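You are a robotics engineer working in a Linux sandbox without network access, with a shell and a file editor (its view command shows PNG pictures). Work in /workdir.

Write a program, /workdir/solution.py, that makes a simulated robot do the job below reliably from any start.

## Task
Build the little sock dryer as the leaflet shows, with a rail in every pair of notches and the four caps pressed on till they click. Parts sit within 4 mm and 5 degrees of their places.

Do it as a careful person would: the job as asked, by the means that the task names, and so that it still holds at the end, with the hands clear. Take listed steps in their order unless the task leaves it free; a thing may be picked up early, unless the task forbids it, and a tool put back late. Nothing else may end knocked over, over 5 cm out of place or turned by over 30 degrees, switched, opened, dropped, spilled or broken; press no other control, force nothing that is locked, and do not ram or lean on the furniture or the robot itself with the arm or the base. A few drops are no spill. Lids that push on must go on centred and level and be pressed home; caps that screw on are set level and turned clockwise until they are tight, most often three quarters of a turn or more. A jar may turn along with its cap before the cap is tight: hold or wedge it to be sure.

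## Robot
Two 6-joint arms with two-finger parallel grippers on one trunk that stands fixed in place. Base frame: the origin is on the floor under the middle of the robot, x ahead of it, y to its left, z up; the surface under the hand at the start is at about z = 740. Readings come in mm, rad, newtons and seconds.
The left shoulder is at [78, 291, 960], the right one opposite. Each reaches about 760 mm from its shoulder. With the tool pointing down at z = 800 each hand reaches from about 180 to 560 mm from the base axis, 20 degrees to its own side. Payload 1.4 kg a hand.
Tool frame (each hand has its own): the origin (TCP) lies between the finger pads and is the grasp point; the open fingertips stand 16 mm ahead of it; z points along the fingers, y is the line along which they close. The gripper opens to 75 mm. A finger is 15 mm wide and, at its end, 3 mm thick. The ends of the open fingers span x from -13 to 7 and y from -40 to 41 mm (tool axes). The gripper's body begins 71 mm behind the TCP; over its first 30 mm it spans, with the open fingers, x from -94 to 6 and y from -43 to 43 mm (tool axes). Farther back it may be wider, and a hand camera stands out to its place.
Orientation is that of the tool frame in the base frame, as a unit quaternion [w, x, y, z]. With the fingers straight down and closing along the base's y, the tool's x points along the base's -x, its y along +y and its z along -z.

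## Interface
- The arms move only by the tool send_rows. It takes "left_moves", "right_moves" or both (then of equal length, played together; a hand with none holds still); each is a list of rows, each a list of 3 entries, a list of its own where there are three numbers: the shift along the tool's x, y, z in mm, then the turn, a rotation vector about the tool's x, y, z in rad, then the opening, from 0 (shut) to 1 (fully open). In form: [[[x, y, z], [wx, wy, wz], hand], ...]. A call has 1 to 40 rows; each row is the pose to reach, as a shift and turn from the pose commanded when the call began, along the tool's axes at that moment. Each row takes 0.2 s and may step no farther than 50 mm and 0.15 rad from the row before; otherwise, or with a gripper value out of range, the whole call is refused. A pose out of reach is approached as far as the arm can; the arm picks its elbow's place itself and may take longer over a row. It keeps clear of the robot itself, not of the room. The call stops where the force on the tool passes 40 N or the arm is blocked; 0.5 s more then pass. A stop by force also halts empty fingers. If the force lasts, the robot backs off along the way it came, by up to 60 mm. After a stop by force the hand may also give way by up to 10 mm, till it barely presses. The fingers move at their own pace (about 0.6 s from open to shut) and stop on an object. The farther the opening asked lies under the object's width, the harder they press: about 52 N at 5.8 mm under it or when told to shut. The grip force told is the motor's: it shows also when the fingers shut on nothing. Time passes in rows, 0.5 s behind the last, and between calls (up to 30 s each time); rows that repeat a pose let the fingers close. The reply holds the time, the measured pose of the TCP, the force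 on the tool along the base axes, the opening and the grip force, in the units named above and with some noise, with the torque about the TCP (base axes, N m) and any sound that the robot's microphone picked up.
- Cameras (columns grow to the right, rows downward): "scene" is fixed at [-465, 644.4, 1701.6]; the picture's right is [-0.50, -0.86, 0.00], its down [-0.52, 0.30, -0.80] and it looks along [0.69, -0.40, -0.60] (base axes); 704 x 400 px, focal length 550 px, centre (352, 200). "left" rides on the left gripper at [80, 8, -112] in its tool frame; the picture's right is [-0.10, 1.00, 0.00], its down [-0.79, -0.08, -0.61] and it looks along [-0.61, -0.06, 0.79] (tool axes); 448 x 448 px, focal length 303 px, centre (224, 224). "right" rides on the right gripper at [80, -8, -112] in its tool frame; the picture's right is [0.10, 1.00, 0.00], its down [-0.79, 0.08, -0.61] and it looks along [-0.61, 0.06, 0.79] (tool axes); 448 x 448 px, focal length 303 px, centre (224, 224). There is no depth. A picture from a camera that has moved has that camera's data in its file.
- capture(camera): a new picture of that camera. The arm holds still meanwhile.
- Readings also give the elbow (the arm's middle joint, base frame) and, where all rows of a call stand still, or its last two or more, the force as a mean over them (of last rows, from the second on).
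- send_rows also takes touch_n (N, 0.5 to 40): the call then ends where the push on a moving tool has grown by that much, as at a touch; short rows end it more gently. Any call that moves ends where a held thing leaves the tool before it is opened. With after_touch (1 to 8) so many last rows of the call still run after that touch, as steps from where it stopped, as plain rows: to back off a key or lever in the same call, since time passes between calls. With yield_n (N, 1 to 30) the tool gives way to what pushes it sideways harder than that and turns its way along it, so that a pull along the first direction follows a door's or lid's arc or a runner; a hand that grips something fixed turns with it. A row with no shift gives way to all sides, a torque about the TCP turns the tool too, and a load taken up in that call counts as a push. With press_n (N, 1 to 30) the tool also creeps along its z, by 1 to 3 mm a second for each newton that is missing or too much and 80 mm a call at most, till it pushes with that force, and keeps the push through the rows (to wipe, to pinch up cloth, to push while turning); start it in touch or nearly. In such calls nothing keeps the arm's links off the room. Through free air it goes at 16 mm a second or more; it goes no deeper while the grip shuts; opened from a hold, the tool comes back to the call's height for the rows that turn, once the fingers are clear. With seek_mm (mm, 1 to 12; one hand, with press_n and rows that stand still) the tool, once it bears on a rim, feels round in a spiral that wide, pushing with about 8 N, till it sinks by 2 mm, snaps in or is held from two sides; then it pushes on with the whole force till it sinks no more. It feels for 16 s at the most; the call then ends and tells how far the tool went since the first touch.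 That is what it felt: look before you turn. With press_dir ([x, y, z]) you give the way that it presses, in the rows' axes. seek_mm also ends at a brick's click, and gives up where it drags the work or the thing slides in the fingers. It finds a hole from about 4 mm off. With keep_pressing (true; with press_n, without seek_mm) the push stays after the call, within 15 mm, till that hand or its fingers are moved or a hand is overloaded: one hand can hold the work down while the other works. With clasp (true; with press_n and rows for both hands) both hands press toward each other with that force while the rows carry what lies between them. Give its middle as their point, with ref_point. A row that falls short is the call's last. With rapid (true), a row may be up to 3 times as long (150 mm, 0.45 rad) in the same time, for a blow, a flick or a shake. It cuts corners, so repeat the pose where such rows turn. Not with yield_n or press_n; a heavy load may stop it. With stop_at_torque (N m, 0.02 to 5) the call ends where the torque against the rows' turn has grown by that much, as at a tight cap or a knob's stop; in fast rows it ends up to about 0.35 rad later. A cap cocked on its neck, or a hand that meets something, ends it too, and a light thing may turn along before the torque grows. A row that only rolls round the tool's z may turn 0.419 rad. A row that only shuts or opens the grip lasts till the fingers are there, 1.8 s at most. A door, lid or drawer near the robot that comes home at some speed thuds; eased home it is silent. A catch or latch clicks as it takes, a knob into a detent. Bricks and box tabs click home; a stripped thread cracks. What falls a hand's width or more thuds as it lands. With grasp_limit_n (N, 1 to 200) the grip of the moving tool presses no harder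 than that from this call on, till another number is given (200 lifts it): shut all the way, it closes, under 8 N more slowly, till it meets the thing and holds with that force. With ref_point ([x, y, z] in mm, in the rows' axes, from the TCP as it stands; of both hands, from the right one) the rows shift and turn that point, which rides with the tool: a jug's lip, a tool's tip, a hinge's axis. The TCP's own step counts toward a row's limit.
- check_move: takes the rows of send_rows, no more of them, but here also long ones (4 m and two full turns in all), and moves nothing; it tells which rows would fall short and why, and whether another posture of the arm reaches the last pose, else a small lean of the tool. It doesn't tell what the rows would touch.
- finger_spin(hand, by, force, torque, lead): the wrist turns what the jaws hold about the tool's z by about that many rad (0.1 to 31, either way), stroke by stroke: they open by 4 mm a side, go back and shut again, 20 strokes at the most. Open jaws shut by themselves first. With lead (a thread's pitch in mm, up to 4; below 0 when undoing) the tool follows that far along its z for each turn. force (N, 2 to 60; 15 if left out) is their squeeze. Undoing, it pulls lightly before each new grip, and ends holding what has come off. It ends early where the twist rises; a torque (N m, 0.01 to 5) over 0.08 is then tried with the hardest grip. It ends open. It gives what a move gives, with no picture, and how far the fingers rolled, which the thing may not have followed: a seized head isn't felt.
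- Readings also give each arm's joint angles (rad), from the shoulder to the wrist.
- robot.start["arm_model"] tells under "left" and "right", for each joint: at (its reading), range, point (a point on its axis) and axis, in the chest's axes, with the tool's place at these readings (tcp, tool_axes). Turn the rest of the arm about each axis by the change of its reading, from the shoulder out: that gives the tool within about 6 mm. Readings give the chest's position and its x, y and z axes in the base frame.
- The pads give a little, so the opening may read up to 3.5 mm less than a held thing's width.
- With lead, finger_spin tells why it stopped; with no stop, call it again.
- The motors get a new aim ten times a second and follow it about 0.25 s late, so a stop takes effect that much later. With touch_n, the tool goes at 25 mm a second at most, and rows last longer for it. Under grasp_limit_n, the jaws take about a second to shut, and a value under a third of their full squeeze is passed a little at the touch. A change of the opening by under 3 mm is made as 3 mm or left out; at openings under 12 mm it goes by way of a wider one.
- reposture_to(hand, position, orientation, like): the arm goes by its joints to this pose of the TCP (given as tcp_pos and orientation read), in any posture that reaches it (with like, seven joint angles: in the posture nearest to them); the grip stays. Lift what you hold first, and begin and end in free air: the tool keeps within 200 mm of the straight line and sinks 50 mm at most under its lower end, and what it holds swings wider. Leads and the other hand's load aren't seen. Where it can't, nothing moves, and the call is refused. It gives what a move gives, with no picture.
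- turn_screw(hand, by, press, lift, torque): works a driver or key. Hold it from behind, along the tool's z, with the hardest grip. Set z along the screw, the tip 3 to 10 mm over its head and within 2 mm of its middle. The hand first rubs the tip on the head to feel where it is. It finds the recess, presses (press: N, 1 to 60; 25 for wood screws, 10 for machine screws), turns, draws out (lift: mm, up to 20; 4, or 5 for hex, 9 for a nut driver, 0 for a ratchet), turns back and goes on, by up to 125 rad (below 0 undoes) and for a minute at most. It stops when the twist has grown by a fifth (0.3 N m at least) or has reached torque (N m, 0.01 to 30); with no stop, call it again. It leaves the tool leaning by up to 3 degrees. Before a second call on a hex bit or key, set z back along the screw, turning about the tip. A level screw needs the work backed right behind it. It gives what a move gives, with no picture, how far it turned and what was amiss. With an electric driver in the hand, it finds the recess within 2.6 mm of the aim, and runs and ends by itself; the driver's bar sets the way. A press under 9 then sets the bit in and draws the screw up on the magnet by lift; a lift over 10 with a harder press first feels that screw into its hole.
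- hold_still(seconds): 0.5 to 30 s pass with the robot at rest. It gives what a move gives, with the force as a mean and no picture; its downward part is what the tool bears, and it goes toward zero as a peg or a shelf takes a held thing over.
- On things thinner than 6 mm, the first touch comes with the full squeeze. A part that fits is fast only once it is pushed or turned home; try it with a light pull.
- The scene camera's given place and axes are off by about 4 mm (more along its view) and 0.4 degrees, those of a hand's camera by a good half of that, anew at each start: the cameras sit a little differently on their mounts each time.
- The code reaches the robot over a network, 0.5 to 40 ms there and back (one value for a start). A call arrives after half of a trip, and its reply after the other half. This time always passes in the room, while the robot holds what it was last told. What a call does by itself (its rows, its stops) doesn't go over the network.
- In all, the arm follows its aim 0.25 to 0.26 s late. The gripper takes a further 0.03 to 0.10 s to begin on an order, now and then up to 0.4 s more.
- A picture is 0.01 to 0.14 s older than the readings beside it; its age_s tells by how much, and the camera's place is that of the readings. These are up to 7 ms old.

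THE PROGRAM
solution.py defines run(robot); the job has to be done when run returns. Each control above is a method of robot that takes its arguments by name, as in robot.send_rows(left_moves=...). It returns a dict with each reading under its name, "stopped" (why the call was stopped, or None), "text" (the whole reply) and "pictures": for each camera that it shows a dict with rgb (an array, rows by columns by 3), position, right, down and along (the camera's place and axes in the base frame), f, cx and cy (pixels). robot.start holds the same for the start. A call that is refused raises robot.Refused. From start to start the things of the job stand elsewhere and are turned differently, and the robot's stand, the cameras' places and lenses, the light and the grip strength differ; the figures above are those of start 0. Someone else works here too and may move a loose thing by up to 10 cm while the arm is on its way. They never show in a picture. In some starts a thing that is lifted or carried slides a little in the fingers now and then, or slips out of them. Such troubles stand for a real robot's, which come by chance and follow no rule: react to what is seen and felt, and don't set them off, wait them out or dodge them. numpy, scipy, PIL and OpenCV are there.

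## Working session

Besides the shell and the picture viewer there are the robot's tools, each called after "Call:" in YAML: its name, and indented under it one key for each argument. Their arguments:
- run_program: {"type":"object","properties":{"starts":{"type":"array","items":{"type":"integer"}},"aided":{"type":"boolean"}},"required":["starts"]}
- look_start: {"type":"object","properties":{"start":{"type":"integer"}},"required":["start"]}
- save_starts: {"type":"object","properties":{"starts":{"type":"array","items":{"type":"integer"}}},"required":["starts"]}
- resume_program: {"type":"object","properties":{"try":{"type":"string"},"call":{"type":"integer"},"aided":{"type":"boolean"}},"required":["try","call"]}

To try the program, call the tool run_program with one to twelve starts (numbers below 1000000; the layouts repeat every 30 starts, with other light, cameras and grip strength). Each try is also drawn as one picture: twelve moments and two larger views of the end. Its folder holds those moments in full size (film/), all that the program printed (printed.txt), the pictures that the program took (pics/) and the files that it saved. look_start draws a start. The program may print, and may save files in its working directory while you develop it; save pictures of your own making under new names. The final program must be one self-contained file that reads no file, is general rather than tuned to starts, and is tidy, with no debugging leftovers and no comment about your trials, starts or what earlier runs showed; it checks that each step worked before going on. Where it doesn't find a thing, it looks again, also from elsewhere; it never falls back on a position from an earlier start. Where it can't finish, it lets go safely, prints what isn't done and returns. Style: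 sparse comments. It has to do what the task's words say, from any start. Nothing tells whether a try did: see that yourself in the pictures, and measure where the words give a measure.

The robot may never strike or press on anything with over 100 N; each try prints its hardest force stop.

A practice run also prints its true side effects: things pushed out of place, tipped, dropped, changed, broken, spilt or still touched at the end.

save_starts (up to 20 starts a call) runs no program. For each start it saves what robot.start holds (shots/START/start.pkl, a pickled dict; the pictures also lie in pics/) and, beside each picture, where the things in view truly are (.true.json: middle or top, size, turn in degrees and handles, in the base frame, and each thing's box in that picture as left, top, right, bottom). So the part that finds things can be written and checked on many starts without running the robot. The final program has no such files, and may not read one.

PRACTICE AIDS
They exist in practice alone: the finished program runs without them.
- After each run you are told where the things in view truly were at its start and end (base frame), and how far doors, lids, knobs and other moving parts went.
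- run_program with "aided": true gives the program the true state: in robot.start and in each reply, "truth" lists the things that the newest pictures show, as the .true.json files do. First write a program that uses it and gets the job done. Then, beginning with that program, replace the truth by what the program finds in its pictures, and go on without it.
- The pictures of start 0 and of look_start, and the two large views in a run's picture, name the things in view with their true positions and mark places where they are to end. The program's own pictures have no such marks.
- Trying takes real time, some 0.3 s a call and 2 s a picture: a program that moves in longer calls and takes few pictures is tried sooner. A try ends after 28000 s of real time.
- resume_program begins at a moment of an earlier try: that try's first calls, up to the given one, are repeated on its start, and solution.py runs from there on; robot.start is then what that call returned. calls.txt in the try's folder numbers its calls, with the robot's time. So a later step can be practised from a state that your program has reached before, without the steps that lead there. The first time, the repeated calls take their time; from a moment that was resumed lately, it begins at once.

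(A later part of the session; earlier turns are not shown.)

```bash
cd /workdir; cat src/d_view.py src/e_arm.py
```

```text
# ---------------------------------------------------------------- seeing shapes in pictures

class Lens:
    """A camera at a pose; enough to tell what it would see."""

    def __init__(self, pose, f, centre, screens=()):
        self.pose, self.f, self.centre = pose, f, centre
        self.screens = list(screens)

    def pixels(self, points):
        return points[..., :2] / np.maximum(points[..., 2:], 1) * self.f + self.centre

    def framed(self, points, border=4):
        return (np.abs(self.pixels(points) - self.centre) < self.centre - border).all(-1) & (points[..., 2] > 20)

    def hidden(self, points, scene):
        """Which points (camera frame) lie behind a solid of the scene, a list of (world pose, shape)."""
        out = np.zeros(len(points), bool)
        flat, reach = points[:, :2] / points[:, 2:], 1 - 0.3 / norm(points)
        for pose, shape in list(scene) + self.screens:
            pose = inv(self.pose) @ pose
            corners = apply(pose, shape.corners)
            corners[:, :2] /= np.maximum(corners[:, 2:], 1)
            low, high = (f.reduceat(corners, shape.starts)[:, None] for f in (np.minimum, np.maximum))
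            maybe = ((flat > low[..., :2]) & (flat < high[..., :2])).all(-1) & (points[:, 2] > low[..., 2]) & (high[..., 2] > 1)
            for k in np.flatnonzero(maybe.any(1)):
                i = np.flatnonzero(maybe[k] & ~out)
                normals = shape.solids[k].normals @ pose[:3, :3].T
                slope = points[i] @ normals.T
                t = (shape.solids[k].offsets + normals @ pose[:3, 3] - 0.12) / np.where(slope == 0, 1e-9, slope)
                enter, leave = np.where(slope < 0, t, 0).max(1), np.where(slope >= 0, t, 1).min(1)
                out[i[enter < np.minimum(leave, reach[i])]] = True
        return out

    def outlines(self, things, scene, most=260):
        """The visible edges of each (world pose, shape) of things."""
        found = []
        for pose, shape in things:
            pose = inv(self.pose) @ pose
            eye = shape.points - inv(pose)[:3, 3]
            a, b = (eye * shape.normal_a).sum(1) < 0, (eye * shape.normal_b).sum(1) < 0
            i = np.flatnonzero((a != b) | (a & b & shape.crease))
            i = i[self.framed(apply(pose, shape.points[i]))]
            share = max(len(i) / (2 * most), 1)
            i = i[(np.arange(int(len(i) / share)) * share).astype(int)]
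            found.append((pose, shape, i, a != b, share))
        points = [apply(pose, shape.points[i]) for pose, shape, i, _, _ in found]
        masks = np.split(self.hidden(np.vstack(points), scene), np.cumsum([len(p) for p in points])[:-1])
        return [Outline(self, pose, shape, i[~mask], rim[i[~mask]], share) for (pose, shape, i, rim, share), mask in zip(found, masks)]


class View(Lens):
    def __init__(self, picture):
        u, _, v = np.linalg.svd(np.c_[picture["right"], picture["down"], picture["along"]])
        pose = shift_by(picture["position"])
        pose[:3, :3] = u @ v
        super().__init__(pose, picture["f"], np.array([picture["cx"], picture["cy"]]) - 0.5)
        self.rgb = np.asarray(picture["rgb"])
        soft = cv2.GaussianBlur(self.rgb.astype(np.float32), (0, 0), 0.6)
        self.linear = cv2.GaussianBlur((self.rgb.astype(np.float32) / 255) ** 2.2, (0, 0), 0.6)
        self.root = np.sqrt(soft + 4)
        logs = np.log(soft + 8)
        grey = np.median(logs[-108:-48, 100:-100], (0, 1))  # the gripper's body
        r, g, b = np.moveaxis(logs - grey, -1, 0)
        tint = b - (r + g) / 2
        self.layers = np.dstack([np.clip((tint - 0.14) / 0.26, 0, 1), np.minimum(r, b) / 0.3,
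                                 np.clip((-tint - 0.1) / 0.15, 0, 1) * (r - g < 0.35),
                                 np.clip((0.8 - np.maximum(r, b)) / 0.45, 0, 1)]).astype(np.float32)
        self.blurs = {}

    def blurred(self, sigma):
        if sigma not in self.blurs:
            self.blurs[sigma] = cv2.GaussianBlur(self.layers, (0, 0), sigma)
        return self.blurs[sigma]


def sample(image, uv):
    return cv2.remap(image, np.ascontiguousarray(uv, np.float32), None, cv2.INTER_LINEAR, borderMode=cv2.BORDER_REPLICATE)


class Outline:
    """Edge points of one shape as one camera sees them. Poses are in the camera's frame."""

    def __init__(self, view, pose, shape, index, silhouette, share):
        self.view, self.silhouette, self.shape = view, silhouette, shape
        self.points, self.colour = shape.points[index], shape.colour[index]
        seen, turn = apply(pose, self.points), pose[:3, :3].T
        plane = np.cross(seen, shape.steps[index] @ turn)
        outward = (plane * ((shape.normal_a[index] + shape.normal_b[index]) @ turn)).sum(1) >= 0
        self.normals = unit(plane[:, :2]) * np.where(outward, 1, -1)[:, None]
        self.weights = np.minimum(norm(plane[:, :2]) / seen[:, 2] ** 2 * view.f / 4, 1) * share
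        self.length = 4 * self.weights[silhouette].sum()
        self.match = 0.0

    def slopes(self, pose):
        """Pixels by which the edges move outward for a small twist of the shape."""
        seen = apply(pose, self.points)
        ray = np.c_[self.normals, -(self.normals * seen[:, :2]).sum(1) / seen[:, 2]] * self.view.f / seen[:, 2:]
        ray = ray @ pose[:3, :3]
        return np.c_[ray, np.cross(self.points, ray)]

    def spread(self, pose, cov):
        slopes = self.slopes(pose)
        return np.sqrt(np.percentile(((slopes @ cov) * slopes).sum(1), 85))

    def contrast(self, poses, blur, most=110):
        """For each pose, the summed step into the shape's colour across its silhouette, in pixels of outline."""
        i = np.flatnonzero(self.silhouette)
        i = i[::len(i) // most + 1]
        if not len(i):
            return np.zeros(len(poses))
        uv, image = self.view.pixels(apply(poses, self.points[i])), self.view.blurred(blur)
        offset = self.normals[i] * (blur + 0.4)
        step = (sample(image, uv - offset) - sample(image, uv + offset))[:, np.arange(len(i)), self.colour[i]]
        return np.clip(step, -0.4, 1) @ self.weights[i] * self.length / self.weights[i].sum()

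    def search(self, uv, reach):
        """Outward distance to the likeliest edge, and its strength."""
        view, rows = self.view, np.arange(len(uv))
        s = np.arange(-np.ceil(reach) - 2, np.ceil(reach) + 2.1, 0.5)
        line = uv[:, None] + s[:, None] * self.normals[:, None]
        root, layers = sample(view.root, line), sample(view.layers, line)
        own = layers[rows, :, self.colour]
        slope = norm(root[:, 4:-2] - root[:, 2:-4])
        inner, outer = own[:, :-6], own[:, 6:]
        white, rim = (self.colour == WHITE)[:, None], self.silhouette[:, None]
        tinted = np.where(white, 1 - layers[:, :-6, [BLUE, WOOD]].max(-1), np.maximum(inner, outer * ~rim))
        score = np.minimum(slope, 2.5) * (0.1 + tinted) * np.where(rim, 0.35 + np.clip(inner - outer, -0.2, 1), 1)
        score = (score * np.exp(-(s[3:-3] / reach) ** 2))[:, 1:-1] * ((slope[:, 1:-1] >= slope[:, :-2]) & (slope[:, 1:-1] > slope[:, 2:]))
        best = score.argmax(1) + 1
        steps = np.diff(sample(view.linear, line)[rows[:, None], best[:, None] + np.arange(-1, 8)], axis=1)
        mass = np.maximum((steps * (steps[:, 3] + steps[:, 4])[:, None]).sum(2), 0) ** 2
        fine = 0.5 * mass @ (np.arange(8) - 3.5) / (mass.sum(1) + 1e-14)
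        self.tinted = tinted[:, tinted.shape[1] // 2] > 0.3
        return s[3 + best] + fine, slope[rows, best] * (score.max(1) > 0) * (tinted[rows, best] > 0.2)

    def evidence(self, pose, reach):
        """Information matrix and vector for the twist that would put the shape onto its edges."""
        offset, strength = self.search(self.view.pixels(apply(pose, self.points)), reach)
        found = strength > 0.45
        hit = found & (np.abs(offset) < 0.9)
        counted = self.weights * self.silhouette
        self.match = counted @ hit / (counted @ np.where(hit | ~self.tinted, 1, 0.5) + 1e-9)
        return self.information(pose, found / (1 + (offset / max(0.45, reach / 2 - 0.6)) ** 2), offset)

    def information(self, pose, trust=1.0, offset=0.0):
        """Allows for outlines that look a little shifted or swollen, and for faults of the model."""
        rows = np.c_[self.slopes(pose), self.normals, self.silhouette, np.zeros(len(self.points)) + offset]
        m = rows.T @ (rows * (self.weights * trust / 0.6 ** 2)[:, None])
        m = m - m[:, 6:9] @ np.linalg.solve(m[6:9, 6:9] + np.diag([0.1, 0.1, 0.2] ** np.array(-2.0)), m[6:9])
        about = adjoint(shift_by(self.shape.middle))
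        slack = about @ np.diag([0.12] * 3 + [0.12 / self.shape.size] * 3) ** 2 @ about.T
        softer = np.linalg.inv(np.eye(6) + m[:6, :6] @ slack)
        return softer @ m[:6, :6], softer @ m[:6, 9]


def draw(cov, count):
    values, vectors = np.linalg.eigh(cov)
    return RNG.normal(size=(count, len(cov))) * np.sqrt(np.maximum(values, 0)) @ vectors.T


def align(shape, pose, cov, views, scene, count=500):
    """Coarse search for the world pose at which the silhouette has most contrast in the views."""
    for level in range(7):
        if level in (0, 2, 4):
            outlines = [v.outlines([(pose, shape)], scene + [(pose, shape)], 120)[0] for v in views]
            outlines = [o for o in outlines if o.length > 15]
        if not outlines:
            break
        spreads = [o.spread(inv(o.view.pose) @ pose, cov) for o in outlines]
        if max(spreads) < 0.7:
            break
        poses = pose @ twist(draw(cov, count) * np.linspace(0, 1.4, count)[:, None] ** 0.3)
        blurs = [min((0.8, 1.5, 2.5, 4, 6), key=lambda b: abs(b - s / 3.5)) for s in spreads]
        pose = poses[np.argmax(sum(o.contrast(inv(o.view.pose) @ poses, b) for o, b in zip(outlines, blurs)))]
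        cov = cov * 0.22
    return pose


def fit(shape, guess, cov, views, scene, count=500):
    """Pose of one shape from several views of known pose: pose, share and length of the outline that is matched."""
    pose = align(shape, guess, cov, views, scene, count)
    prior = np.linalg.inv(cov + 1e-10 * np.eye(6))
    for step, reach in enumerate((4, 3, 3, 2, 2, 2)):
        if step in (0, 3):
            outlines = [v.outlines([(pose, shape)], scene + [(pose, shape)], 150)[0] for v in views]
            outlines = [o for o in outlines if o.length > 15]
            if not outlines:
                return pose, 0.0, 0.0
        info, pull = map(sum, zip(*[o.evidence(inv(o.view.pose) @ pose, reach) for o in outlines]))
        pose = pose @ twist(np.linalg.solve(info + prior, pull + prior @ untwist(inv(pose) @ guess)))
    matched = sum(o.match * o.length for o in outlines)
    return pose, matched / sum(o.length for o in outlines), matched
# ---------------------------------------------------------------- the arms: errors and motion

class Trouble(Exception):
    """A step did not go as planned; the caller may look again and retry."""


class Stopped(Trouble):
    """The robot ended a move early."""


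class BaseMoved(Trouble):
    """The base is not where it was."""


class Estimate:
    """One Gaussian over the arms' errors and the parts' poses."""

    def __init__(self):
        self.mean, self.cov = np.zeros(0), np.zeros((0, 0))

    def add(self, mean, sigma):
        slot = slice(len(self.mean), len(self.mean) + len(mean))
        self.mean = np.r_[self.mean, mean]
        self.cov = np.pad(self.cov, (0, len(mean)))
        self.cov[slot, slot] = np.diag(np.square(sigma))
        return slot

    def drop_last(self, count):
        self.mean, self.cov = self.mean[:-count], self.cov[:-count, :-count]

    def fade(self, slot, keep, noise):
        self.mean[slot] *= keep
        self.cov[slot] *= keep
        self.cov[:, slot] *= keep
        self.cov[slot, slot] += noise

    def gain(self, slopes, info):
        """Kalman gain, to be applied to an information vector."""
        across = self.cov @ slopes.T
        return across @ np.linalg.inv(np.eye(len(info)) + info @ slopes @ across)

    def absorb(self, slopes, info, pull=None):
        gain = self.gain(slopes, info)
        if pull is not None:
            self.mean += gain @ pull
        self.cov -= gain @ info @ slopes @ self.cov
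        self.cov = (self.cov + self.cov.T) / 2


STIFFNESS = np.array([80, 80, 80, 10, 10, 10]) * 1e3  # N mm / rad
FRICTION_LAG = np.array([6, 19, 16, 15, 14, 11]) * 1e-3
STEP_NOISE = np.array([1.3, 3, 3, 2.8, 2.2, 2.5]) * 1e-3
MASSES = ((1, (0, 0, 132), 1.4), (2, (125, 0, 50), 1.0), (3, (35, 0, -50), 0.46), (4, (0, 0, -25), 0.4), (5, (0, 0, -80), 0.7))
JOINT_TWISTS = 6 * np.arange(6) + 9 + np.array(AXES)
SUBSETS = (np.arange(1, 64)[:, None] >> np.arange(6)) % 2 == 1


def gravity_torque(f):
    torque = np.zeros(6)
    for k, centre, mass in MASSES:
        moments = np.cross(apply(f[k], centre) - f[:k + 1, :3, 3], [0, 0, -9.81e-3 * mass])
        torque[:k + 1] += (moments * f[np.arange(k + 1), :3, AXES[:k + 1]]).sum(1)
    return torque


def pose_error(have, want):
    """Shift and turn, in world axes, that take one pose to another."""
    return np.r_[want[:3, 3] - have[:3, 3], have[:3, :3] @ untwist(inv(have) @ want)[3:]]


def damped_solve(slopes, error):
    scale = np.array([1, 1, 1, 150, 150, 150.0])
    a = slopes * scale[:, None]
    return np.linalg.solve(a.T @ a + 25 * np.eye(6), a.T @ (error * scale))


def lever_weights(tool, points, vertical, turn):
    """Maps a pose error at the TCP to the errors (mm) that matter: those of some points, and the turn."""
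    rows = [np.diag([1, 1, vertical]) @ np.c_[np.eye(3), np.cross(p - tool[:3, 3], np.eye(3))] for p in points]
    return np.vstack([np.vstack(rows) / np.sqrt(len(rows)), np.c_[np.zeros((3, 3)), turn * np.eye(3)]])


class Arm:
    """Drives one arm by its joints and tells where its tool truly is."""

    def __init__(self, robot, hand, estimate):
        self.robot, self.hand, self.estimate = robot, hand, estimate
        links = np.tile([0.9] * 3 + [0.003] * 3, 7)
        links[:3] = 3
        links[JOINT_TWISTS] = 0.01, 0.012, 0.015, 0.02, 0.025, 0.06
        # link faults, backlash, sag under gravity, what is left over in this posture, the camera's mount
        mean = np.r_[np.zeros(42), np.array([-2.4, -1, -0.3, -0.8, -1.1, -0.6, 0, 0.7, 1, 6, 0, 0]) * 1e-3, np.zeros(12)]
        sigma = np.r_[links, np.array([0.8] * 6 + [0, 0.4, 0.8, 2, 2, 0] + [1.8] * 6) * 1e-3, [2.2] * 3, [0.004] * 3]
        self.slot = estimate.add(mean, sigma)
        self.leftover, self.mount_fault = (slice(self.slot.start + k, self.slot.start + k + 6) for k in (54, 60))
        self.slack, self.lag = np.zeros(6), np.tile(FRICTION_LAG, (2, 1))
        self.opening, self.load, self.synced = 75.0, None, False
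        self.q = self.command = self.joints(robot.start)
        self.note(robot.start)
        view = View(robot.start["pictures"][hand])
        self.mount, self.f, self.centre = inv(fk(hand, self.q)) @ view.pose, view.f, view.centre

    def joints(self, reply):
        """Motor angles, sharpened with the finer reading of the tool's pose."""
        r, s = reply[self.hand + "_joint angles"], SIDE[self.hand]
        q = np.array([-s * r[0], r[1], r[3] - PI / 2, r[4] - PI / 2, s * (r[5] - PI / 2), s * r[6]])
        tool = shift_by(reply[self.hand + "_tcp_pos"])
        tool[:3, :3] = Rotation.from_quat(np.roll(reply[self.hand + "_orientation"], -1)).as_matrix()
        scale = np.array([0.01] * 3 + [1] * 3)
        a = jacobian(self.hand, q) * scale[:, None]
        return q + np.linalg.solve(a.T @ a + np.eye(6), a.T @ (pose_error(fk(self.hand, q), tool) * scale))

    def note(self, reply):
        q = self.joints(reply)
        step, lead = q - self.q, self.command - q
        slack = np.clip(self.slack + np.where(np.abs(step) > 8e-4, step, 0) / 0.0025, -1, 1)
        slack = np.where((np.abs(lead) > 0.5 * FRICTION_LAG) & (np.abs(step) > 0.01), np.sign(lead), slack)
        keep = np.exp(-max(norm(step) - 0.002, 0) / 0.35)
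        noise = 0.0018 ** 2 * (1 - keep ** 2) + (np.array([5, 2, 2, 2, 2, 2]) * 1e-4 * (slack - self.slack)) ** 2
        self.estimate.fade(self.leftover, keep, np.diag(noise + 1e-8))
        self.q, self.slack, self.readings = q, slack, list(reply[self.hand + "_joint angles"])
        self.gap, self.force = reply[self.hand + "_finger_gap"], np.array(reply[self.hand + "_contact_force"])

    def locate(self, q=None):
        """True pose of the tool, and its slopes against the estimate."""
        q = self.q if q is None else q
        x = self.estimate.mean[self.slot]
        features = np.array([self.slack, gravity_torque(frames(self.hand, q)), np.ones(6)])
        faults = x[:42].copy()
        faults[JOINT_TWISTS] += (x[42:60].reshape(3, 6) * features).sum(0)
        faults = twist(faults.reshape(7, 6))
        chain = [shift(*ROOT[self.hand]) @ faults[0]]
        for j in range(6):
            chain.append(chain[-1] @ LINKS[j] @ rot(AXES[j], q[j]) @ faults[j + 1])
        tool = chain[-1] @ FLANGE
        links = np.hstack([adjoint(m) for m in inv(tool) @ np.array(chain)])
        slopes = np.zeros((6, len(self.estimate.mean)))
        slopes[:, self.slot] = np.hstack([links] + [links[:, JOINT_TWISTS] * f for f in features] + [np.zeros((6, 6))])
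        return tool, slopes

    @property
    def pose(self):
        return self.locate()[0]

    def locate_camera(self, q=None):
        tool, slopes = self.locate(q)
        mount = self.mount @ twist(self.estimate.mean[self.mount_fault])
        slopes = adjoint(inv(mount)) @ slopes
        slopes[:, self.mount_fault] = np.eye(6)
        return tool @ mount, slopes

    @contextmanager
    def as_at(self, view):
        """Lets the estimate think that the arm still stands as it did for an earlier view."""
        def switch(state):
            self.q, self.slack, self.gap = state
            self.estimate.fade(self.leftover, 0, 0.002 ** 2 * np.eye(6))
        now = self.q, self.slack, self.gap
        switch(view.state)
        yield
        switch(now)

    def bias(self, q):
        """What a faultless arm would have to add to the motor angles q to stand as this one does."""
        return damped_solve(jacobian(self.hand, q), pose_error(fk(self.hand, q), self.locate(q)[0]))

    @property
    def posture(self):
        return self.q + self.bias(self.q)

    def motors(self, postures):
        postures = np.array(postures)
        ends = [self.bias(q - self.bias(q)) for q in postures[[0, -1]]]
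        return postures - np.linspace(ends[0], ends[1], len(postures))

    def call(self, control, **arguments):
        try:
            reply = getattr(self.robot, control)(**arguments)
        except self.robot.Refused as refusal:
            self.command, self.synced = self.q, False
            raise Trouble(f"the {self.hand} arm was refused a move ({refusal})")
        self.note(reply)
        dbg_reply(reply)
        return reply

    def sync(self):
        """Makes the pose that the robot commands known again."""
        tool, self.command = fk(self.hand, self.q), self.q
        orientation = np.roll(Rotation.from_matrix(tool[:3, :3]).as_quat(), 1)
        self.call("reposture_to", hand=self.hand, position=tool[:3, 3].tolist(), orientation=orientation.tolist(), like=self.readings)
        self.synced = True

    def send(self, commands):
        """Plays motor commands as rows."""
        if not self.synced:
            self.sync()
        rows = [self.command]
        for command in np.clip(commands, LOWEST, HIGHEST):
            step = untwist(inv(fk(self.hand, rows[-1])) @ fk(self.hand, command))
            rows += list(np.linspace(rows[-1], command, int(max(norm(step[:3]) / 46, norm(step[3:]) / 0.14)) + 2)[1:])
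        for k in range(1, len(rows), 40):
            chunk = np.array(rows[k:k + 40])
            moves = [[m[:3].tolist(), m[3:].tolist(), self.opening / 75]
                     for m in untwist(inv(fk(self.hand, self.command)) @ fk(self.hand, chunk))]
            self.command = chunk[-1]
            reply = self.call("send_rows", **{self.hand + "_moves": moves})
            if reply["stopped"] or any(key.startswith(self.hand + " hand out of reach") for key in reply):
                self.command, self.synced = self.q, False
                raise Stopped(f"the {self.hand} arm was stopped ({reply['stopped'] or 'out of reach'})")

    def lead(self, way):
        return (self.lag[0] - self.lag[1]) / 2 + way * (self.lag[0] + self.lag[1]) / 2

    def follow(self, goals, push=None, hold=1):
        """Takes the motors through the goals, leading each by its friction; push adds to the last command."""
        commands, last, way, run = [], self.q, np.zeros(6), np.zeros(6)
        for goal in goals:
            step = np.where(np.abs(goal - last) > 0.0015, goal - last, 0)
            run = np.where(step * way < 0, 0, run) + np.abs(step)
            way, last = np.where(step == 0, way, np.sign(step)), last + step
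            commands.append(last + self.lead(way))
        if push is not None:
            commands += list(np.linspace(commands[-1], commands[-1] + push, int(np.abs(push).max() / 0.1) + 2)[1:])
        self.send(commands + commands[-1:] * hold)
        if push is None:
            for side, sign in enumerate((1, -1)):
                seen = np.clip(sign * (self.command - self.q), 0.2 * FRICTION_LAG, 2 * FRICTION_LAG)
                self.lag[side] += 0.6 * (seen - self.lag[side]) * (way == sign)

    def glide(self, tool, pace=8.0, push=None):
        """Moves the tool along a straight line."""
        start = self.pose
        step = untwist(inv(start) @ tool)
        count = int(max(norm(step[:3]) / pace, norm(step[3:]) / 0.05)) + 1
        line = ik(self.hand, between(start, tool, count))
        if not reachable(line).all():
            raise Trouble(f"the {self.hand} arm cannot reach along its way")
        motors = self.motors(line)
        self.follow((motors + np.linspace(self.q - motors[0], 0, count + 1))[1:], push)

    def give(self, point, force):
        """How far beyond the motors the command has to lie for a force at a point."""
        return force @ jacobian(self.hand, self.posture, point)[:3] / STIFFNESS

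    def nudge(self, tool, weights):
        """One small correction by those joints that promise the least error in spite of their stick and slip."""
        a, b = weights @ jacobian(self.hand, self.posture), weights @ pose_error(self.pose, tool)
        some = a * SUBSETS[:, None, :]
        steps = np.linalg.solve(np.swapaxes(some, 1, 2) @ some + 100 * np.eye(6), (b @ some)[..., None])[..., 0]
        scatter = np.where(SUBSETS, STEP_NOISE + np.maximum(0.003 - np.abs(steps), 0), 0)
        cost = norm(steps @ a.T - b) ** 2 + scatter ** 2 @ norm(a.T) ** 2
        self.follow([self.q + steps[cost.argmin()]])

    def settle(self, tool, weights, within, tries=6):
        """Corrects until the weighted error is small; returns what is left."""
        for attempt in range(tries + 1):
            error = norm(weights @ pose_error(self.pose, tool))
            if error < within * (1 + 0.08 * attempt) or attempt == tries:
                return error
            self.nudge(tool, weights)

    def set_opening(self, opening):
        if abs(opening - self.opening) > 1:
            self.opening = opening
            self.send([self.command] * 2)
```

```bash
cd /workdir; cat src/f_world.py; cat src/k_build.py
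```

```text
# ---------------------------------------------------------------- where the parts are

def spread_about(point, shifts, turns):
    """Covariance of a part's twist for independent shifts of, and turns about, one of its points."""
    about = adjoint(shift_by(point))
    return about @ np.diag(np.r_[np.broadcast_to(shifts, 3), np.broadcast_to(turns, 3) * DEG] ** 2.0) @ about.T


def loose_spread(shape, scale=1.0):
    return spread_about(shape.middle, 4 * scale, np.array([8, 1, 1] if shape.size > 50 else [12, 12, 0.1]).clip(2.5) * scale)


class Part:
    """A thing whose pose is kept relative to its parent: the table (None), an arm or another part."""

    def __init__(self, kind, estimate):
        self.kind, self.shape, self.estimate = kind, SHAPES[kind], estimate
        self.slot = estimate.add(np.zeros(6), np.zeros(6))
        self.parent, self.local, self.known = None, np.eye(4), False
        self.seat, self.match, self.seen = None, None, 0.0
        self.sure, self.blocking = False, False
        self.shunned = np.zeros(1)

    def locate(self):
        local = self.local @ twist(self.estimate.mean[self.slot])
        slopes = np.zeros((6, len(self.estimate.mean)))
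        if self.parent is not None:
            pose, slopes = self.parent.locate()
            local, slopes = pose @ local, adjoint(inv(local)) @ slopes
        slopes[:, self.slot] += np.eye(6)
        return local, slopes

    @property
    def pose(self):
        local = self.local @ twist(self.estimate.mean[self.slot])
        return local if self.parent is None else self.parent.pose @ local

    @property
    def middle(self):
        return apply(self.pose, self.shape.middle)

    @property
    def missed(self):
        """Whether the last picture should have shown it and did not."""
        return self.match is not None and self.match < 0.4 and self.seen > 45

    def fold(self):
        self.local = self.local @ twist(self.estimate.mean[self.slot])
        self.estimate.mean[self.slot] = 0

    def put(self, parent, local, cov):
        self.parent, self.local, self.known = parent, local, True
        self.estimate.fade(self.slot, 0, cov)

    def loosen(self, cov):
        self.estimate.cov[self.slot, self.slot] += cov

    def attach(self, parent):
        """Hands the part to another parent; its pose and the doubt about it stay."""
        local, slopes = self.locate()
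        if parent is not None:
            pose, parent_slopes = parent.locate()
            local = inv(pose) @ local
            slopes = slopes - adjoint(inv(local)) @ parent_slopes
        self.parent, self.local = parent, local
        self.estimate.mean[self.slot] = 0
        cov = self.estimate.cov
        cov[self.slot] = slopes @ cov
        cov[:, self.slot] = cov @ slopes.T


def relative(locate_a, locate_b):
    """Pose of b in a's frame, and the slopes of its twist."""
    (a, slopes_a), (b, slopes_b) = locate_a, locate_b
    pose = inv(a) @ b
    return pose, slopes_b - adjoint(inv(pose)) @ slopes_a


def stacked(evidence):
    """Joins (slopes, information, pull) of several parts."""
    slopes, infos, pulls = zip(*evidence)
    return np.vstack(slopes), block_diag(*infos), np.concatenate(pulls)


# kept clear, in the board's frame: the low things beside the board and the tall ones behind the parts
SURROUNDINGS = [block(-140, 220, -500, -119, -20, 108), block(245, 700, 330, 1200, -20, 290)]


class World:
    GOOD_MATCH = 0.5

    def __init__(self, robot):
        self.robot, self.estimate = robot, Estimate()
        self.arms = {hand: Arm(robot, hand, self.estimate) for hand in HANDS}
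        counts = {"base": 1, "board": 1, "tray": 1, "upright": 4, "wide": 2, "narrow": 2, "rail": 8, "cap": 4}
        self.parts = [Part(kind, self.estimate) for kind, count in counts.items() for _ in range(count)]
        self.base, self.board, self.tray = self.parts[:3]
        self.front_edge = 300.0

    def of_kind(self, *kinds):
        return [p for p in self.parts if p.kind in kinds]

    def scene(self, without=()):
        return [(p.pose, p.shape) for p in self.parts if p.known and p not in without]

    def blocks(self, without=(), table=True):
        out = [block(-2000, 2000, -2000, 2000, TABLE - 100, TABLE)] * table
        out += moved(self.board.pose, SURROUNDINGS) if self.board.known else [block(330, 2000, -2000, 2000, TABLE, 1005)]
        for part in self.parts:
            if (part.known or part.blocking) and part not in without:
                out += moved(part.pose, part.shape.blocks)
        return out

    def on_table(self, points, margin):
        return points[..., 0] > self.front_edge + margin

    def screens(self, arm, q=None):
        other = self.arms[OTHER[arm.hand]]
        links = arm_blocks(other.hand, other.posture, other.gap)[:6]
        return [(arm.locate(q)[0], hand_shape(arm.gap)), (other.pose, hand_shape(other.gap)),
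                (np.eye(4), block_shape(links[:4] + links[5:] + ROBOT_BLOCKS[:1]))]

    def picture(self, arm):
        view = View(self.robot.capture(camera=arm.hand)["pictures"][arm.hand])
        nudge = damped_solve(jacobian(arm.hand, arm.q), pose_error(fk(arm.hand, arm.q), view.pose @ inv(arm.mount)))
        arm.q = arm.q + nudge
        view.arm, view.state = arm, (arm.q, arm.slack, arm.gap)
        return self.aim(view)

    def aim(self, view):
        view.pose, view.screens = view.arm.locate_camera()[0], self.screens(view.arm)
        return view

    def review(self, view, ignore=()):
        with view.arm.as_at(view):
            return self.observe(view.arm, view, ignore)

    def observe(self, arm, view=None, ignore=()):
        """Takes a picture and corrects the estimate with every known part that it shows."""
        view = self.aim(view) if view else self.picture(arm)
        for part in set(self.parts) - set(ignore):
            part.match, part.seen = None, 0.0
        parts = [p for p in self.parts if p.known and p not in ignore]
        start = self.estimate.mean.copy()
        for _ in range(3):
            evidence = self.converge(arm, view, parts, start)
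            doubtful = [p for p in evidence if p.match < self.GOOD_MATCH]
            parts = [p for p in evidence if p not in doubtful]
            if all(np.trace(slopes.T @ info @ slopes @ self.estimate.cov) < 1 for slopes, info, _ in map(evidence.get, doubtful)):
                break
            self.estimate.mean = start.copy()
        self.estimate.mean = start
        if parts:
            self.estimate.absorb(*stacked(map(evidence.get, parts)))
        for part in self.parts:
            part.fold()
        dbg_view(self, arm, self.aim(view))
        return self.aim(view)

    def calibrate_mount(self, arm, view):
        """Finds the open fingertips in a picture, and so where the camera sits on the hand."""
        tips = Part("fingertips", self.estimate)
        tips.put(arm, np.eye(4), spread_about((0, 0, 10), 0.2, 0.1))
        bare = copy.copy(view)
        bare.screens = []
        evidence = self.converge(arm, bare, [tips], start := self.estimate.mean.copy())
        self.estimate.mean = start
        if evidence and tips.match > 0.55:
            self.estimate.absorb(*evidence[tips])
        dbg("mount", arm.hand, tips.match, self.estimate.mean[arm.mount_fault][:3])
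        self.estimate.drop_last(6)

    def in_view(self, arm, view, parts):
        view.pose = arm.locate_camera()[0]
        view.screens[:1] = [(arm.pose, shape) for _, shape in view.screens[:1]]
        outlines = view.outlines([(p.pose, p.shape) for p in parts], self.scene()) if parts else []
        return {p: o for p, o in zip(parts, outlines) if o.length > 30}

    def converge(self, arm, view, parts, start):
        est = self.estimate
        outlines, hints, cov = self.in_view(arm, view, parts), [], est.cov
        for part in sorted(outlines, key=lambda p: -outlines[p].length * (1 + (p.shape.colour == BLUE).mean())):
            pose, slopes = relative(arm.locate_camera(), part.locate())
            spread = outlines[part].spread(pose, slopes @ cov @ slopes.T)
            if spread > 2.0:
                self.in_view(arm, view, [])
                found = align(part.shape, part.pose, slopes @ cov @ slopes.T, [view], self.scene([part]), int(np.clip(100 * spread, 400, 2500)))
                info = outlines[part].information(pose, 0.05)[0]
                hints.append((slopes, info, info @ (untwist(inv(part.pose) @ found) + slopes @ (est.mean - start))))
                slopes, info, pull = stacked(hints)
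                gain = est.gain(slopes, info)
                est.mean, cov = start + gain @ pull, est.cov - gain @ info @ slopes @ est.cov
        evidence = {}
        for step, reach in enumerate((5, 4, 3, 2, 2)):
            if step == 3 or (step == 0 and hints):
                outlines = self.in_view(arm, view, parts)
            camera, evidence = arm.locate_camera(), {}
            for part, outline in outlines.items():
                pose, slopes = relative(camera, part.locate())
                info, pull = outline.evidence(pose, reach)
                evidence[part] = slopes, info, pull + info @ slopes @ (est.mean - start)
                part.match, part.seen = outline.match, outline.length
            if evidence:
                slopes, info, pull = stacked(evidence.values())
                est.mean = start + est.gain(slopes, info) @ pull
        return evidence
# ---------------------------------------------------------------- the job

def sits_well(misfit):
    return misfit is not None and (np.abs(misfit) < (3.6, 3, 2.2, 3, 3)).all()


class Builder:
    def __init__(self, robot):
        self.world = World(robot)
        self.hands, self.planner = Hands(self.world), Planner(self.world)
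        self.finder, self.steps = Finder(self.hands), leaflet(self.world.base)
        self.move = None

    def build(self):
        self.wake()
        self.finder.survey()
        self.set_up_base()
        self.assemble()

    def assemble(self):
        while seat := self.next_seat():
            dbg_check(self, seat.kind)
            self.fill(seat)

    def wake(self):
        for arm in self.world.arms.values():
            self.world.calibrate_mount(arm, View(self.world.robot.start["pictures"][arm.hand]))
            arm.follow(np.linspace(arm.q, arm.q - (0, 0.25, 0, 0, 0, 0), 5)[1:])
            self.hands.park(arm)

    def set_up_base(self):
        for attempt in range(3):
            try:
                move = self.planner.building_site()
                if move is None:
                    return
                self.hands.slide(move)
            except Trouble as trouble:
                dbg("TROUBLE", trouble)
            self.finder.find_base()

    def next_seat(self):
        """The empty seat of the earliest step that lies farthest from the hand that will likely fill it."""
        for step in self.steps:
            if empty := [seat for seat in step if seat.part is None]:
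                source = self.world.tray if step[0].kind == "rail" else self.world.board
                root = min(ROOT.values(), key=lambda r: norm(r - source.middle))
                return max(empty, key=lambda seat: norm(seat.pose()[:3, 3] - root))
        return None

    def supply(self, kind):
        """The parts of a kind that are free and have been seen well."""
        free = [p for p in self.world.of_kind(kind) if p.seat is None]
        for attempt in range(4):
            for part in free:
                if part.known and not part.sure:
                    self.finder.inspect(part)
            known = [p for p in free if p.known]
            if len(known) == len(free) or (known and attempt):
                return known
            self.finder.search(kind)
        raise Trouble(f"no {kind} is to be found")

    def fill(self, seat):
        for attempt in range(10):
            try:
                self.tidy_up()
                self.move = self.planner.plan(self.supply(seat.kind), seat)
                if self.move is None:
                    raise Trouble(f"no way was found to bring a {seat.kind} to its place")
                dbg_move(self.world, self.move)
                self.carry_out(self.move)
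                if seat.part:
                    return
            except BaseMoved:
                self.finder.find_base()
            except Trouble as trouble:
                dbg("TROUBLE", trouble)
                last = trouble
                if self.move:
                    self.move.shun()
        raise Trouble(f"a {seat.kind} could not be put in its place")

    def carry_out(self, move):
        hands, arm, part, seat = self.hands, self.world.arms[move.hand], move.part, move.seat
        height = lift_of(part)
        hands.take(move)
        hands.lift(arm, height)
        if not seat.holders:
            return hands.put_down(move)
        try:
            hands.insert(move)
        except BaseMoved:
            self.finder.find_base()
            hands.insert(move)
        misfit = hands.examine(part, seat, arm)
        if not sits_well(misfit):
            dbg("FORCED", misfit)
        seat.part, part.seat = part, seat

    def tidy_up(self):
        """Frees the hands after a move that failed."""
        for arm in self.world.arms.values():
            part = arm.load
            if part is not None and arm.gap < self.move.width - 5:
                dbg("DROPPED")
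                arm.load, part.known = None, False
                part.attach(None)
            elif part is not None:
                move = self.planner.way_out(self.move)
                if move is None:
                    raise Trouble(f"there is no room to put the {part.kind} down")
                self.hands.put_down(move)
```

```bash
cd /workdir; cat src/g_plan.py
```

```text
# ---------------------------------------------------------------- grips, seats and plans

def degrees(first, last, step):
    return np.arange(first, last + step / 2, step) * DEG


def pinch(point, closing, pitches, depths):
    """Tool poses that close along the y of the frame closing and have a point so deep between the pads."""
    return np.array([shift(*point) @ closing @ rot(1, pitch) @ DOWN @ rot(2, flip) @ shift(2.5, 0, -depth)
                     for pitch in pitches for depth in depths for flip in (0, PI)])


class Grips:
    """The ways to hold one kind of part, and the turns (twins) that leave the part as it is."""

    def __init__(self, kind, twins, families):
        rows = [(tool, width, width + room, cost + extra)
                for tools, width, rooms, cost in families for tool in tools for room, extra in zip(rooms, (0, 3))]
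        tools, width, opening, cost = map(np.array, zip(*rows))
        space, first = Space("left", SHAPES[kind].blocks), len(ROBOT_BLOCKS)
        keep = np.flatnonzero(space.finger_distance(tools, width + 1, first) > -0.3)
        for back in (0, 8, 20, 40):
            poses = tools[keep] @ shift(z=-back)
            body = np.min([space.distance(c, poses, first) for c in space.clusters[2:5]], 0)
            keep = keep[(space.finger_distance(poses, opening[keep], first) > 0.7) & (body > 12)]
        standoff, left = np.zeros(len(tools)), keep
        for back in range(24, 73, 8):
            standoff[left] = back
            left = left[space.finger_distance(tools[left] @ shift(z=-back), width[left], first) < 13]
        keep = np.setdiff1d(keep, left)
        self.tools, self.width, self.opening, self.cost, self.standoff = (a[keep] for a in (tools, width, opening, cost, standoff))
        self.twins = twins


def arm_grips(kind):
    level, across, along = np.eye(4), rot(0, PI / 2), rot(2, PI / 2)
    spots = {"wide": (57, 78, 98), "narrow": (54, 64)}[kind]
    teeth = {"wide": ((77.5, 26.2), (104.2, 9.6)), "narrow": ((69.2, 9.6),)}[kind]
    families = [(pinch((x, 0, z), level, degrees(-90, 90, 6), (8,)), 12, (18, 9), x / 40 + z / 10) for x in spots for z in (10, 17)]
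    families += [(pinch((x, 0, 13), across, degrees(0, 350, 10), (5, 10)), 26, (16, 8), 1 + x / 40) for x in spots]
    families += [(pinch((x, 0, z), along, degrees(-130, 130, 6.5), (8, 12)), width, (4.6,), 9 + z / 10)
                 for x, width in teeth for z in (19, 22, 25)]
    return Grips(kind, rot(2, np.array([0, PI])), families)


def all_grips():
    level, rolls = np.eye(4), degrees(0, 345, 15)
    upright = [(pinch((0, 0, z), level, degrees(0, 170, 10), (depth,)), 16 if z < 115 else 13 if z < 215 else 10, (24,), cost + depth / 6)
               for z, cost in ((90, 1), (135, 0), (165, 0), (198, 0), (232, 1), (242, 2)) for depth in (2, 11)]
    rail = [(pinch((x, 0, 0), level, degrees(-48, 48, 12), (depth,))[::2], 8, (16,), x / 25 + depth / 6)
            for x in (0, 40, 80) for depth in (6, 12)]
    cap = [(pinch((0, 0, z), level, degrees(0, 150, 10), (depth,)), 2 * CAP_RADIUS, (16, 7), cost)
           for z, depth, cost in ((11, 7, 0), (11, 10, 0.5), (13, 10, 1.5), (8, 10, 1.5), (10, 12.5, 2.5))]
    base = [(pinch((x, 0, 9.1), level, degrees(-45, 45, 15), (10,)), 12, (20,), abs(x) / 20) for x in (-60, 0, 60)]
    base += [(pinch((x, y, 33), rot(2, turn), degrees(-45, 45, 15), (10,)), 24.7, (16,), 6)
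             for x in (-FOOT_X, FOOT_X) for y in (-SOCKET_Y, SOCKET_Y) for turn in degrees(0, 160, 20)]
    return {"upright": Grips("upright", rot(2, rolls), upright), "cap": Grips("cap", rot(2, rolls), cap),
            "rail": Grips("rail", np.concatenate([rot(0, rolls), rot(0, rolls) @ rot(2, PI)]), rail),
            "base": Grips("base", level[None], base), "wide": arm_grips("wide"), "narrow": arm_grips("narrow")}


GRIPS = all_grips()
LYING = rot(1, PI / 2)
RESTS = {"base": [np.eye(4)], "rail": [shift(z=6.3)], "upright": [shift(-125, 0, 8) @ rot(1, PI / 2 + 0.004)],
         "cap": [np.eye(4), shift(-9.5, 0, CAP_RADIUS) @ LYING, shift(z=CAP_HEIGHT) @ rot(1, PI)]}
RESTS["wide"] = RESTS["narrow"] = [np.eye(4), shift(0, 13, 11.4) @ rot(0, PI / 2), shift(z=ARM_HEIGHT) @ rot(0, PI)]
RELAY_RESTS = {kind: rests[:2] for kind, rests in RESTS.items()}
RELAY_RESTS["cap"] += [shift(z=11.3) @ rot(1, pitch * DEG) @ shift(z=-9.5) for pitch in (15, 110)]


class Seat:
    """Where a part belongs: its key points meet points of the parts in one or two other seats, coming down their z."""

    def __init__(self, kind, supports, keys, entry, force, above=None):
        self.kind, self.supports, self.keys = kind, supports, np.array(keys, float)
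        self.entry, self.force, self.above = entry, force, above or entry + 26
        self.part = None

    @property
    def holders(self):
        return [(seat.part, point) for seat, point in self.supports]

    def points(self, height):
        return np.array([apply(holder.pose, np.add(point, (0, 0, height))) for holder, point in self.holders])

    def pose(self, height=0.0):
        points, pose = self.points(height), self.holders[0][0].pose.copy()
        if len(points) == 2:
            x = unit(points[1] - points[0])
            y = unit(np.cross(pose[:3, 2] + self.holders[1][0].pose[:3, 2], x))
            pose[:3, :3] = np.c_[x, y, np.cross(x, y)]
        pose[:3, 3] = points.mean(0) - pose[:3, :3] @ self.keys.mean(0)
        return pose

    def height(self, part):
        return apply(inv(self.pose()) @ part.pose, self.keys.mean(0))[2] - self.keys[:, 2].mean()

    def misfit(self, part):
        """A part's shift along and across the seat, its height, and in degrees its turn and lean."""
        height = self.height(part)
        pose = inv(self.pose(height)) @ part.pose
        offset = apply(pose, self.keys.mean(0)) - self.keys.mean(0)
        turn = wrap(heading(pose), PI) * (len(self.keys) == 2)
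        lean = np.arcsin(abs(pose[2, 0])) if self.kind == "rail" else np.arccos(min(pose[2, 2], 1))
        return np.array([offset[0], offset[1], height, turn / DEG, lean / DEG])


class Spot:
    """A place on the table or the board where a part can be put down."""
    entry, above, force, holders = 0.0, 35.0, 0.0, ()

    def __init__(self, kind, pose):
        self.kind, self.final = kind, pose

    def pose(self, height=0.0):
        return shift(z=height) @ self.final

    def height(self, part):
        return part.middle[2] - apply(self.final, part.shape.middle)[2]


def rate(space, kind, pose, carried, force=0.0, some=None):
    """Cost of each twin and grip to take or leave a part at a pose and hold it at the poses carried; inf where it fails."""
    grips = GRIPS[kind]
    shape = len(grips.twins), len(grips.tools)
    t, g = np.nonzero(np.ones(shape, bool) if some is None else np.broadcast_to(some, shape))
    tools, cost = grips.twins[t] @ grips.tools[g], np.zeros(len(t))
    stages = [(pose, back, grips.opening) for back in (0, 1, 0.4)] + [(at, 0, grips.width) for at in carried[::-1]]
    for solid in (False, True):
        for k, (at, back, gap) in enumerate(stages):
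            if not len(t):
                break
            q = ik(space.hand, at @ tools @ shift(z=-back * grips.standoff[g]), 0.06)
            good = reachable(q)
            if solid:
                fingers, rest, _ = space.clearances(q, gap[g]).T
                good = (fingers > 0.5) & (rest > 5)
                limit = np.minimum(q - LOWEST, HIGHEST - q).min(1)
                cost = cost + (0.5 * np.maximum(4 - fingers, 0) + 0.25 * np.maximum(18 - rest, 0) + 6 * np.maximum(0.25 - limit, 0)
                               + 3 * np.maximum(-0.65 - q[:, 2], 0) + 0.4 * q[:, 4] ** 2) * 3 / len(stages)
                if k == 0:
                    cost += force / 25 * (jacobian(space.hand, q)[:, 2] ** 2 / STIFFNESS).sum(1)
            t, g, tools, cost = t[good], g[good], tools[good], cost[good]
    out = np.full(shape, np.inf)
    out[t, g] = cost
    return out


def lift_of(part):
    return 52.0 if part.kind == "upright" and part.pose[2, 2] > 0.9 else 30.0


class Move:
    """One pick and place by one hand."""

    def __init__(self, hand, part, seat, taking, leaving):
        grips = GRIPS[part.kind]
        costs = taking.min(0) + leaving.min(0) + grips.cost + part.shunned
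        self.hand, self.part, self.seat, self.index = hand, part, seat, costs.argmin()
        self.cost = costs[self.index]
        self.from_twin, self.to_twin = (grips.twins[c[:, self.index].argmin()] for c in (taking, leaving))
        self.grip, self.width = grips.tools[self.index], grips.width[self.index]
        self.opening, self.standoff = grips.opening[self.index], grips.standoff[self.index]

    def shun(self):
        """Makes this grip and those like it less welcome."""
        tools = GRIPS[self.part.kind].tools
        apart = norm(untwist(inv(self.grip) @ tools) * (1, 1, 1, 50, 50, 50))
        self.part.shunned = self.part.shunned + 1 + 4 * np.exp(-(apart / 20) ** 2)


def cheapest(moves):
    return min((m for m in moves if m.cost < np.inf), key=lambda m: m.cost, default=None)


class Planner:
    RELAY_COST = 9.0

    def __init__(self, world):
        self.world = world

    def spaces(self, part):
        blocks = self.world.blocks([part])
        return {hand: Space(hand, blocks + arm_blocks(other, PARKED[other], 75.0), horizon=18.0) for hand, other in OTHER.items()}

    def takings(self, part, spaces):
        return {hand: rate(spaces[hand], part.kind, part.pose, [shift(z=lift_of(part)) @ part.pose]) for hand in HANDS}

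    @staticmethod
    def leaving(space, seat, taking=None):
        some = None if taking is None else np.isfinite(taking).any(0)
        heights = np.linspace(0, seat.above, int(seat.above / 45) + 2)[1:]
        return rate(space, seat.kind, seat.pose(), [seat.pose(h) for h in heights], seat.force, some)

    def direct(self, parts, seat):
        moves = []
        for part in parts:
            spaces = self.spaces(part)
            for hand, taking in self.takings(part, spaces).items():
                moves.append(Move(hand, part, seat, taking, self.leaving(spaces[hand], seat, taking)))
        return cheapest(moves)

    def spots(self, part, count, rests, room=14.0):
        """Free places, at random, for a part."""
        world, shape = self.world, part.shape
        places = np.c_[RNG.uniform((200, -450), (620, 500), (count, 2)), np.full(count, TABLE)]
        poses = shift_by(places) @ rot(2, RNG.uniform(-PI, PI, count)) @ np.array(rests)[RNG.integers(len(rests), size=count)]
        poses = poses[world.on_table(apply(poses, shape.balls[:, :3]), 18).all(1)]
        on_board = apply(inv(world.board.pose) @ poses, shape.balls[:, :3])
        raised = (np.abs(on_board[..., :2] - (0, 95)) < (145, 110)).all((1, 2))
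        poses = shift(z=BOARD_TOP * raised) @ poses
        others = world.blocks([part, world.board], table=False) + moved(world.board.pose, world.board.shape.blocks[1:])
        plate = moved(world.board.pose, world.board.shape.blocks[:1])
        apart = [Space("left", blocks, horizon=room + 1).distance(Cluster(6, shape.balls), poses) > room for blocks in (others, plate)]
        return [Spot(part.kind, pose) for pose in poses[apart[0] & (apart[1] | raised)]]

    def relay(self, part, seat, tries):
        """The first of two moves that bring a part to its seat by way of the table."""
        spaces = self.spaces(part)
        takings = {hand: t for hand, t in self.takings(part, spaces).items() if np.isfinite(t).any()}
        leavings = {hand: self.leaving(spaces[hand], seat) for hand in HANDS}
        moves = []
        for spot in self.spots(part, 30 * tries, RELAY_RESTS[part.kind])[:tries]:
            first = cheapest(Move(hand, part, spot, t, self.leaving(spaces[hand], spot, t)) for hand, t in takings.items())
            if first:
                then = cheapest(Move(hand, part, seat, self.leaving(spaces[hand], spot, t), t) for hand, t in leavings.items())
                first.cost += self.RELAY_COST + (then.cost if then else 200 + 20 * (1 - spot.final[2, 2]))
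                moves.append(first)
        return cheapest(moves)

    def way_out(self, move):
        """A move that puts down the part of a move that failed, with the grip as it is."""
        part, grips = move.part, GRIPS[move.part.kind]
        space, only = self.spaces(part)[move.hand], np.arange(len(grips.tools)) == move.index
        held = np.where(only, 0, np.inf)[None]
        moves = (Move(move.hand, part, spot, held, self.leaving(space, spot, held))
                 for spot in self.spots(part, 6000, RELAY_RESTS[part.kind])[:200])
        if out := cheapest(moves):
            out.seat.final = out.seat.final @ out.to_twin @ inv(move.to_twin)
            out.to_twin = move.to_twin
        return out

    def plan(self, parts, seat):
        best = self.direct(parts, seat)
        for tries in (60, 200):
            if best is None or best.cost > (16 if tries == 60 else 200):
                nearest = sorted(parts, key=lambda p: p.shunned.sum())[:2]
                best = cheapest([m for m in [best] + [self.relay(p, seat, tries) for p in nearest] if m])
        return best

    def building_site(self):
        """The move that slides the base to where both hands work best, or None if it stands well enough."""
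        world, base = self.world, self.world.base
        builder, helper = (min(HANDS, key=lambda hand: norm(ROOT[hand] - p.middle)) for p in (world.board, world.tray))

        def awkwardness(pose):
            feet = apply(pose, [(-FOOT_X, 0, 0), (FOOT_X, 0, 0)])[:, :2] - ROOT[builder][:2]
            askew = np.abs(unit(feet) @ pose[:2, 0])
            return (((np.maximum(norm(feet) + 130 * askew ** 2 - 450, 0) + np.maximum(380 - norm(feet), 0)) / 60) ** 2).sum() + (
                max(norm(pose[:2, 3] - ROOT[helper][:2]) - 440, 0) / 40) ** 2

        spaces, balls, now = self.spaces(base), Cluster(6, base.shape.balls), awkwardness(base.pose)
        around = Space("left", world.blocks([base], table=False), horizon=12.0)
        least, moves = around.distance(balls, base.pose[None])[0] - 0.5, []
        for spot in sorted(self.spots(base, 20000, RESTS["base"]), key=lambda s: awkwardness(s.final)):
            if len(moves) >= 20 or awkwardness(spot.final) > now - 1:
                break
            way = between(base.pose, spot.final, 12)
            if abs(untwist(inv(way[0]) @ way[-1])[5]) < 100 * DEG and around.distance(balls, way).min() > least:
                for hand, space in spaces.items():
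                    taking = rate(space, "base", base.pose, way[3::3])
                    move = Move(hand, base, spot, taking, rate(space, "base", spot.final, [], 0, np.isfinite(taking)))
                    move.cost = 0.1 * move.cost + awkwardness(spot.final)
                    moves += [move] * int(move.cost < np.inf)
        return cheapest(moves)


def leaflet(base):
    """The seats, step by step."""
    def arms(kind):
        keys, entry = [(-SOCKET_Y, 0, 0), (SOCKET_Y, 0, 0)], UPRIGHT_LENGTH - SHOULDER[kind]
        return [Seat(kind, [(s, (0, 0, SHOULDER[kind])) for s in pair], keys, entry, 10) for pair in (sockets[:2], sockets[2:])]

    def rails(pair):
        tops = UPRIGHT_LENGTH - SHOULDER[pair[0].kind]
        return [Seat("rail", [(s, (x, 0, NOTCH_FLOOR + 4)) for s in pair], [(-FOOT_X, 0, 0), (FOOT_X, 0, 0)],
                     ARM_HEIGHT - NOTCH_FLOOR, 5, tops + 20 if x == 0 else None) for x in NOTCHES[pair[0].kind]]

    footing = Seat("base", [], [(0, 0, 0)], 0, 0)
    footing.part = base
    sockets = [Seat("upright", [(footing, (x, y, SOCKET_FLOOR))], [(0, 0, 0)], SOCKET_TOP - SOCKET_FLOOR, 8)
               for x in (-FOOT_X, FOOT_X) for y in (-SOCKET_Y, SOCKET_Y)]
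    wide, narrow = arms("wide"), arms("narrow")
    caps = [Seat("cap", [(s, (0, 0, UPRIGHT_LENGTH - CAP_DEPTH))], [(0, 0, 0)], CAP_DEPTH, 30) for s in sockets]
    return [sockets, wide, rails(wide), narrow, caps, rails(narrow)]
```

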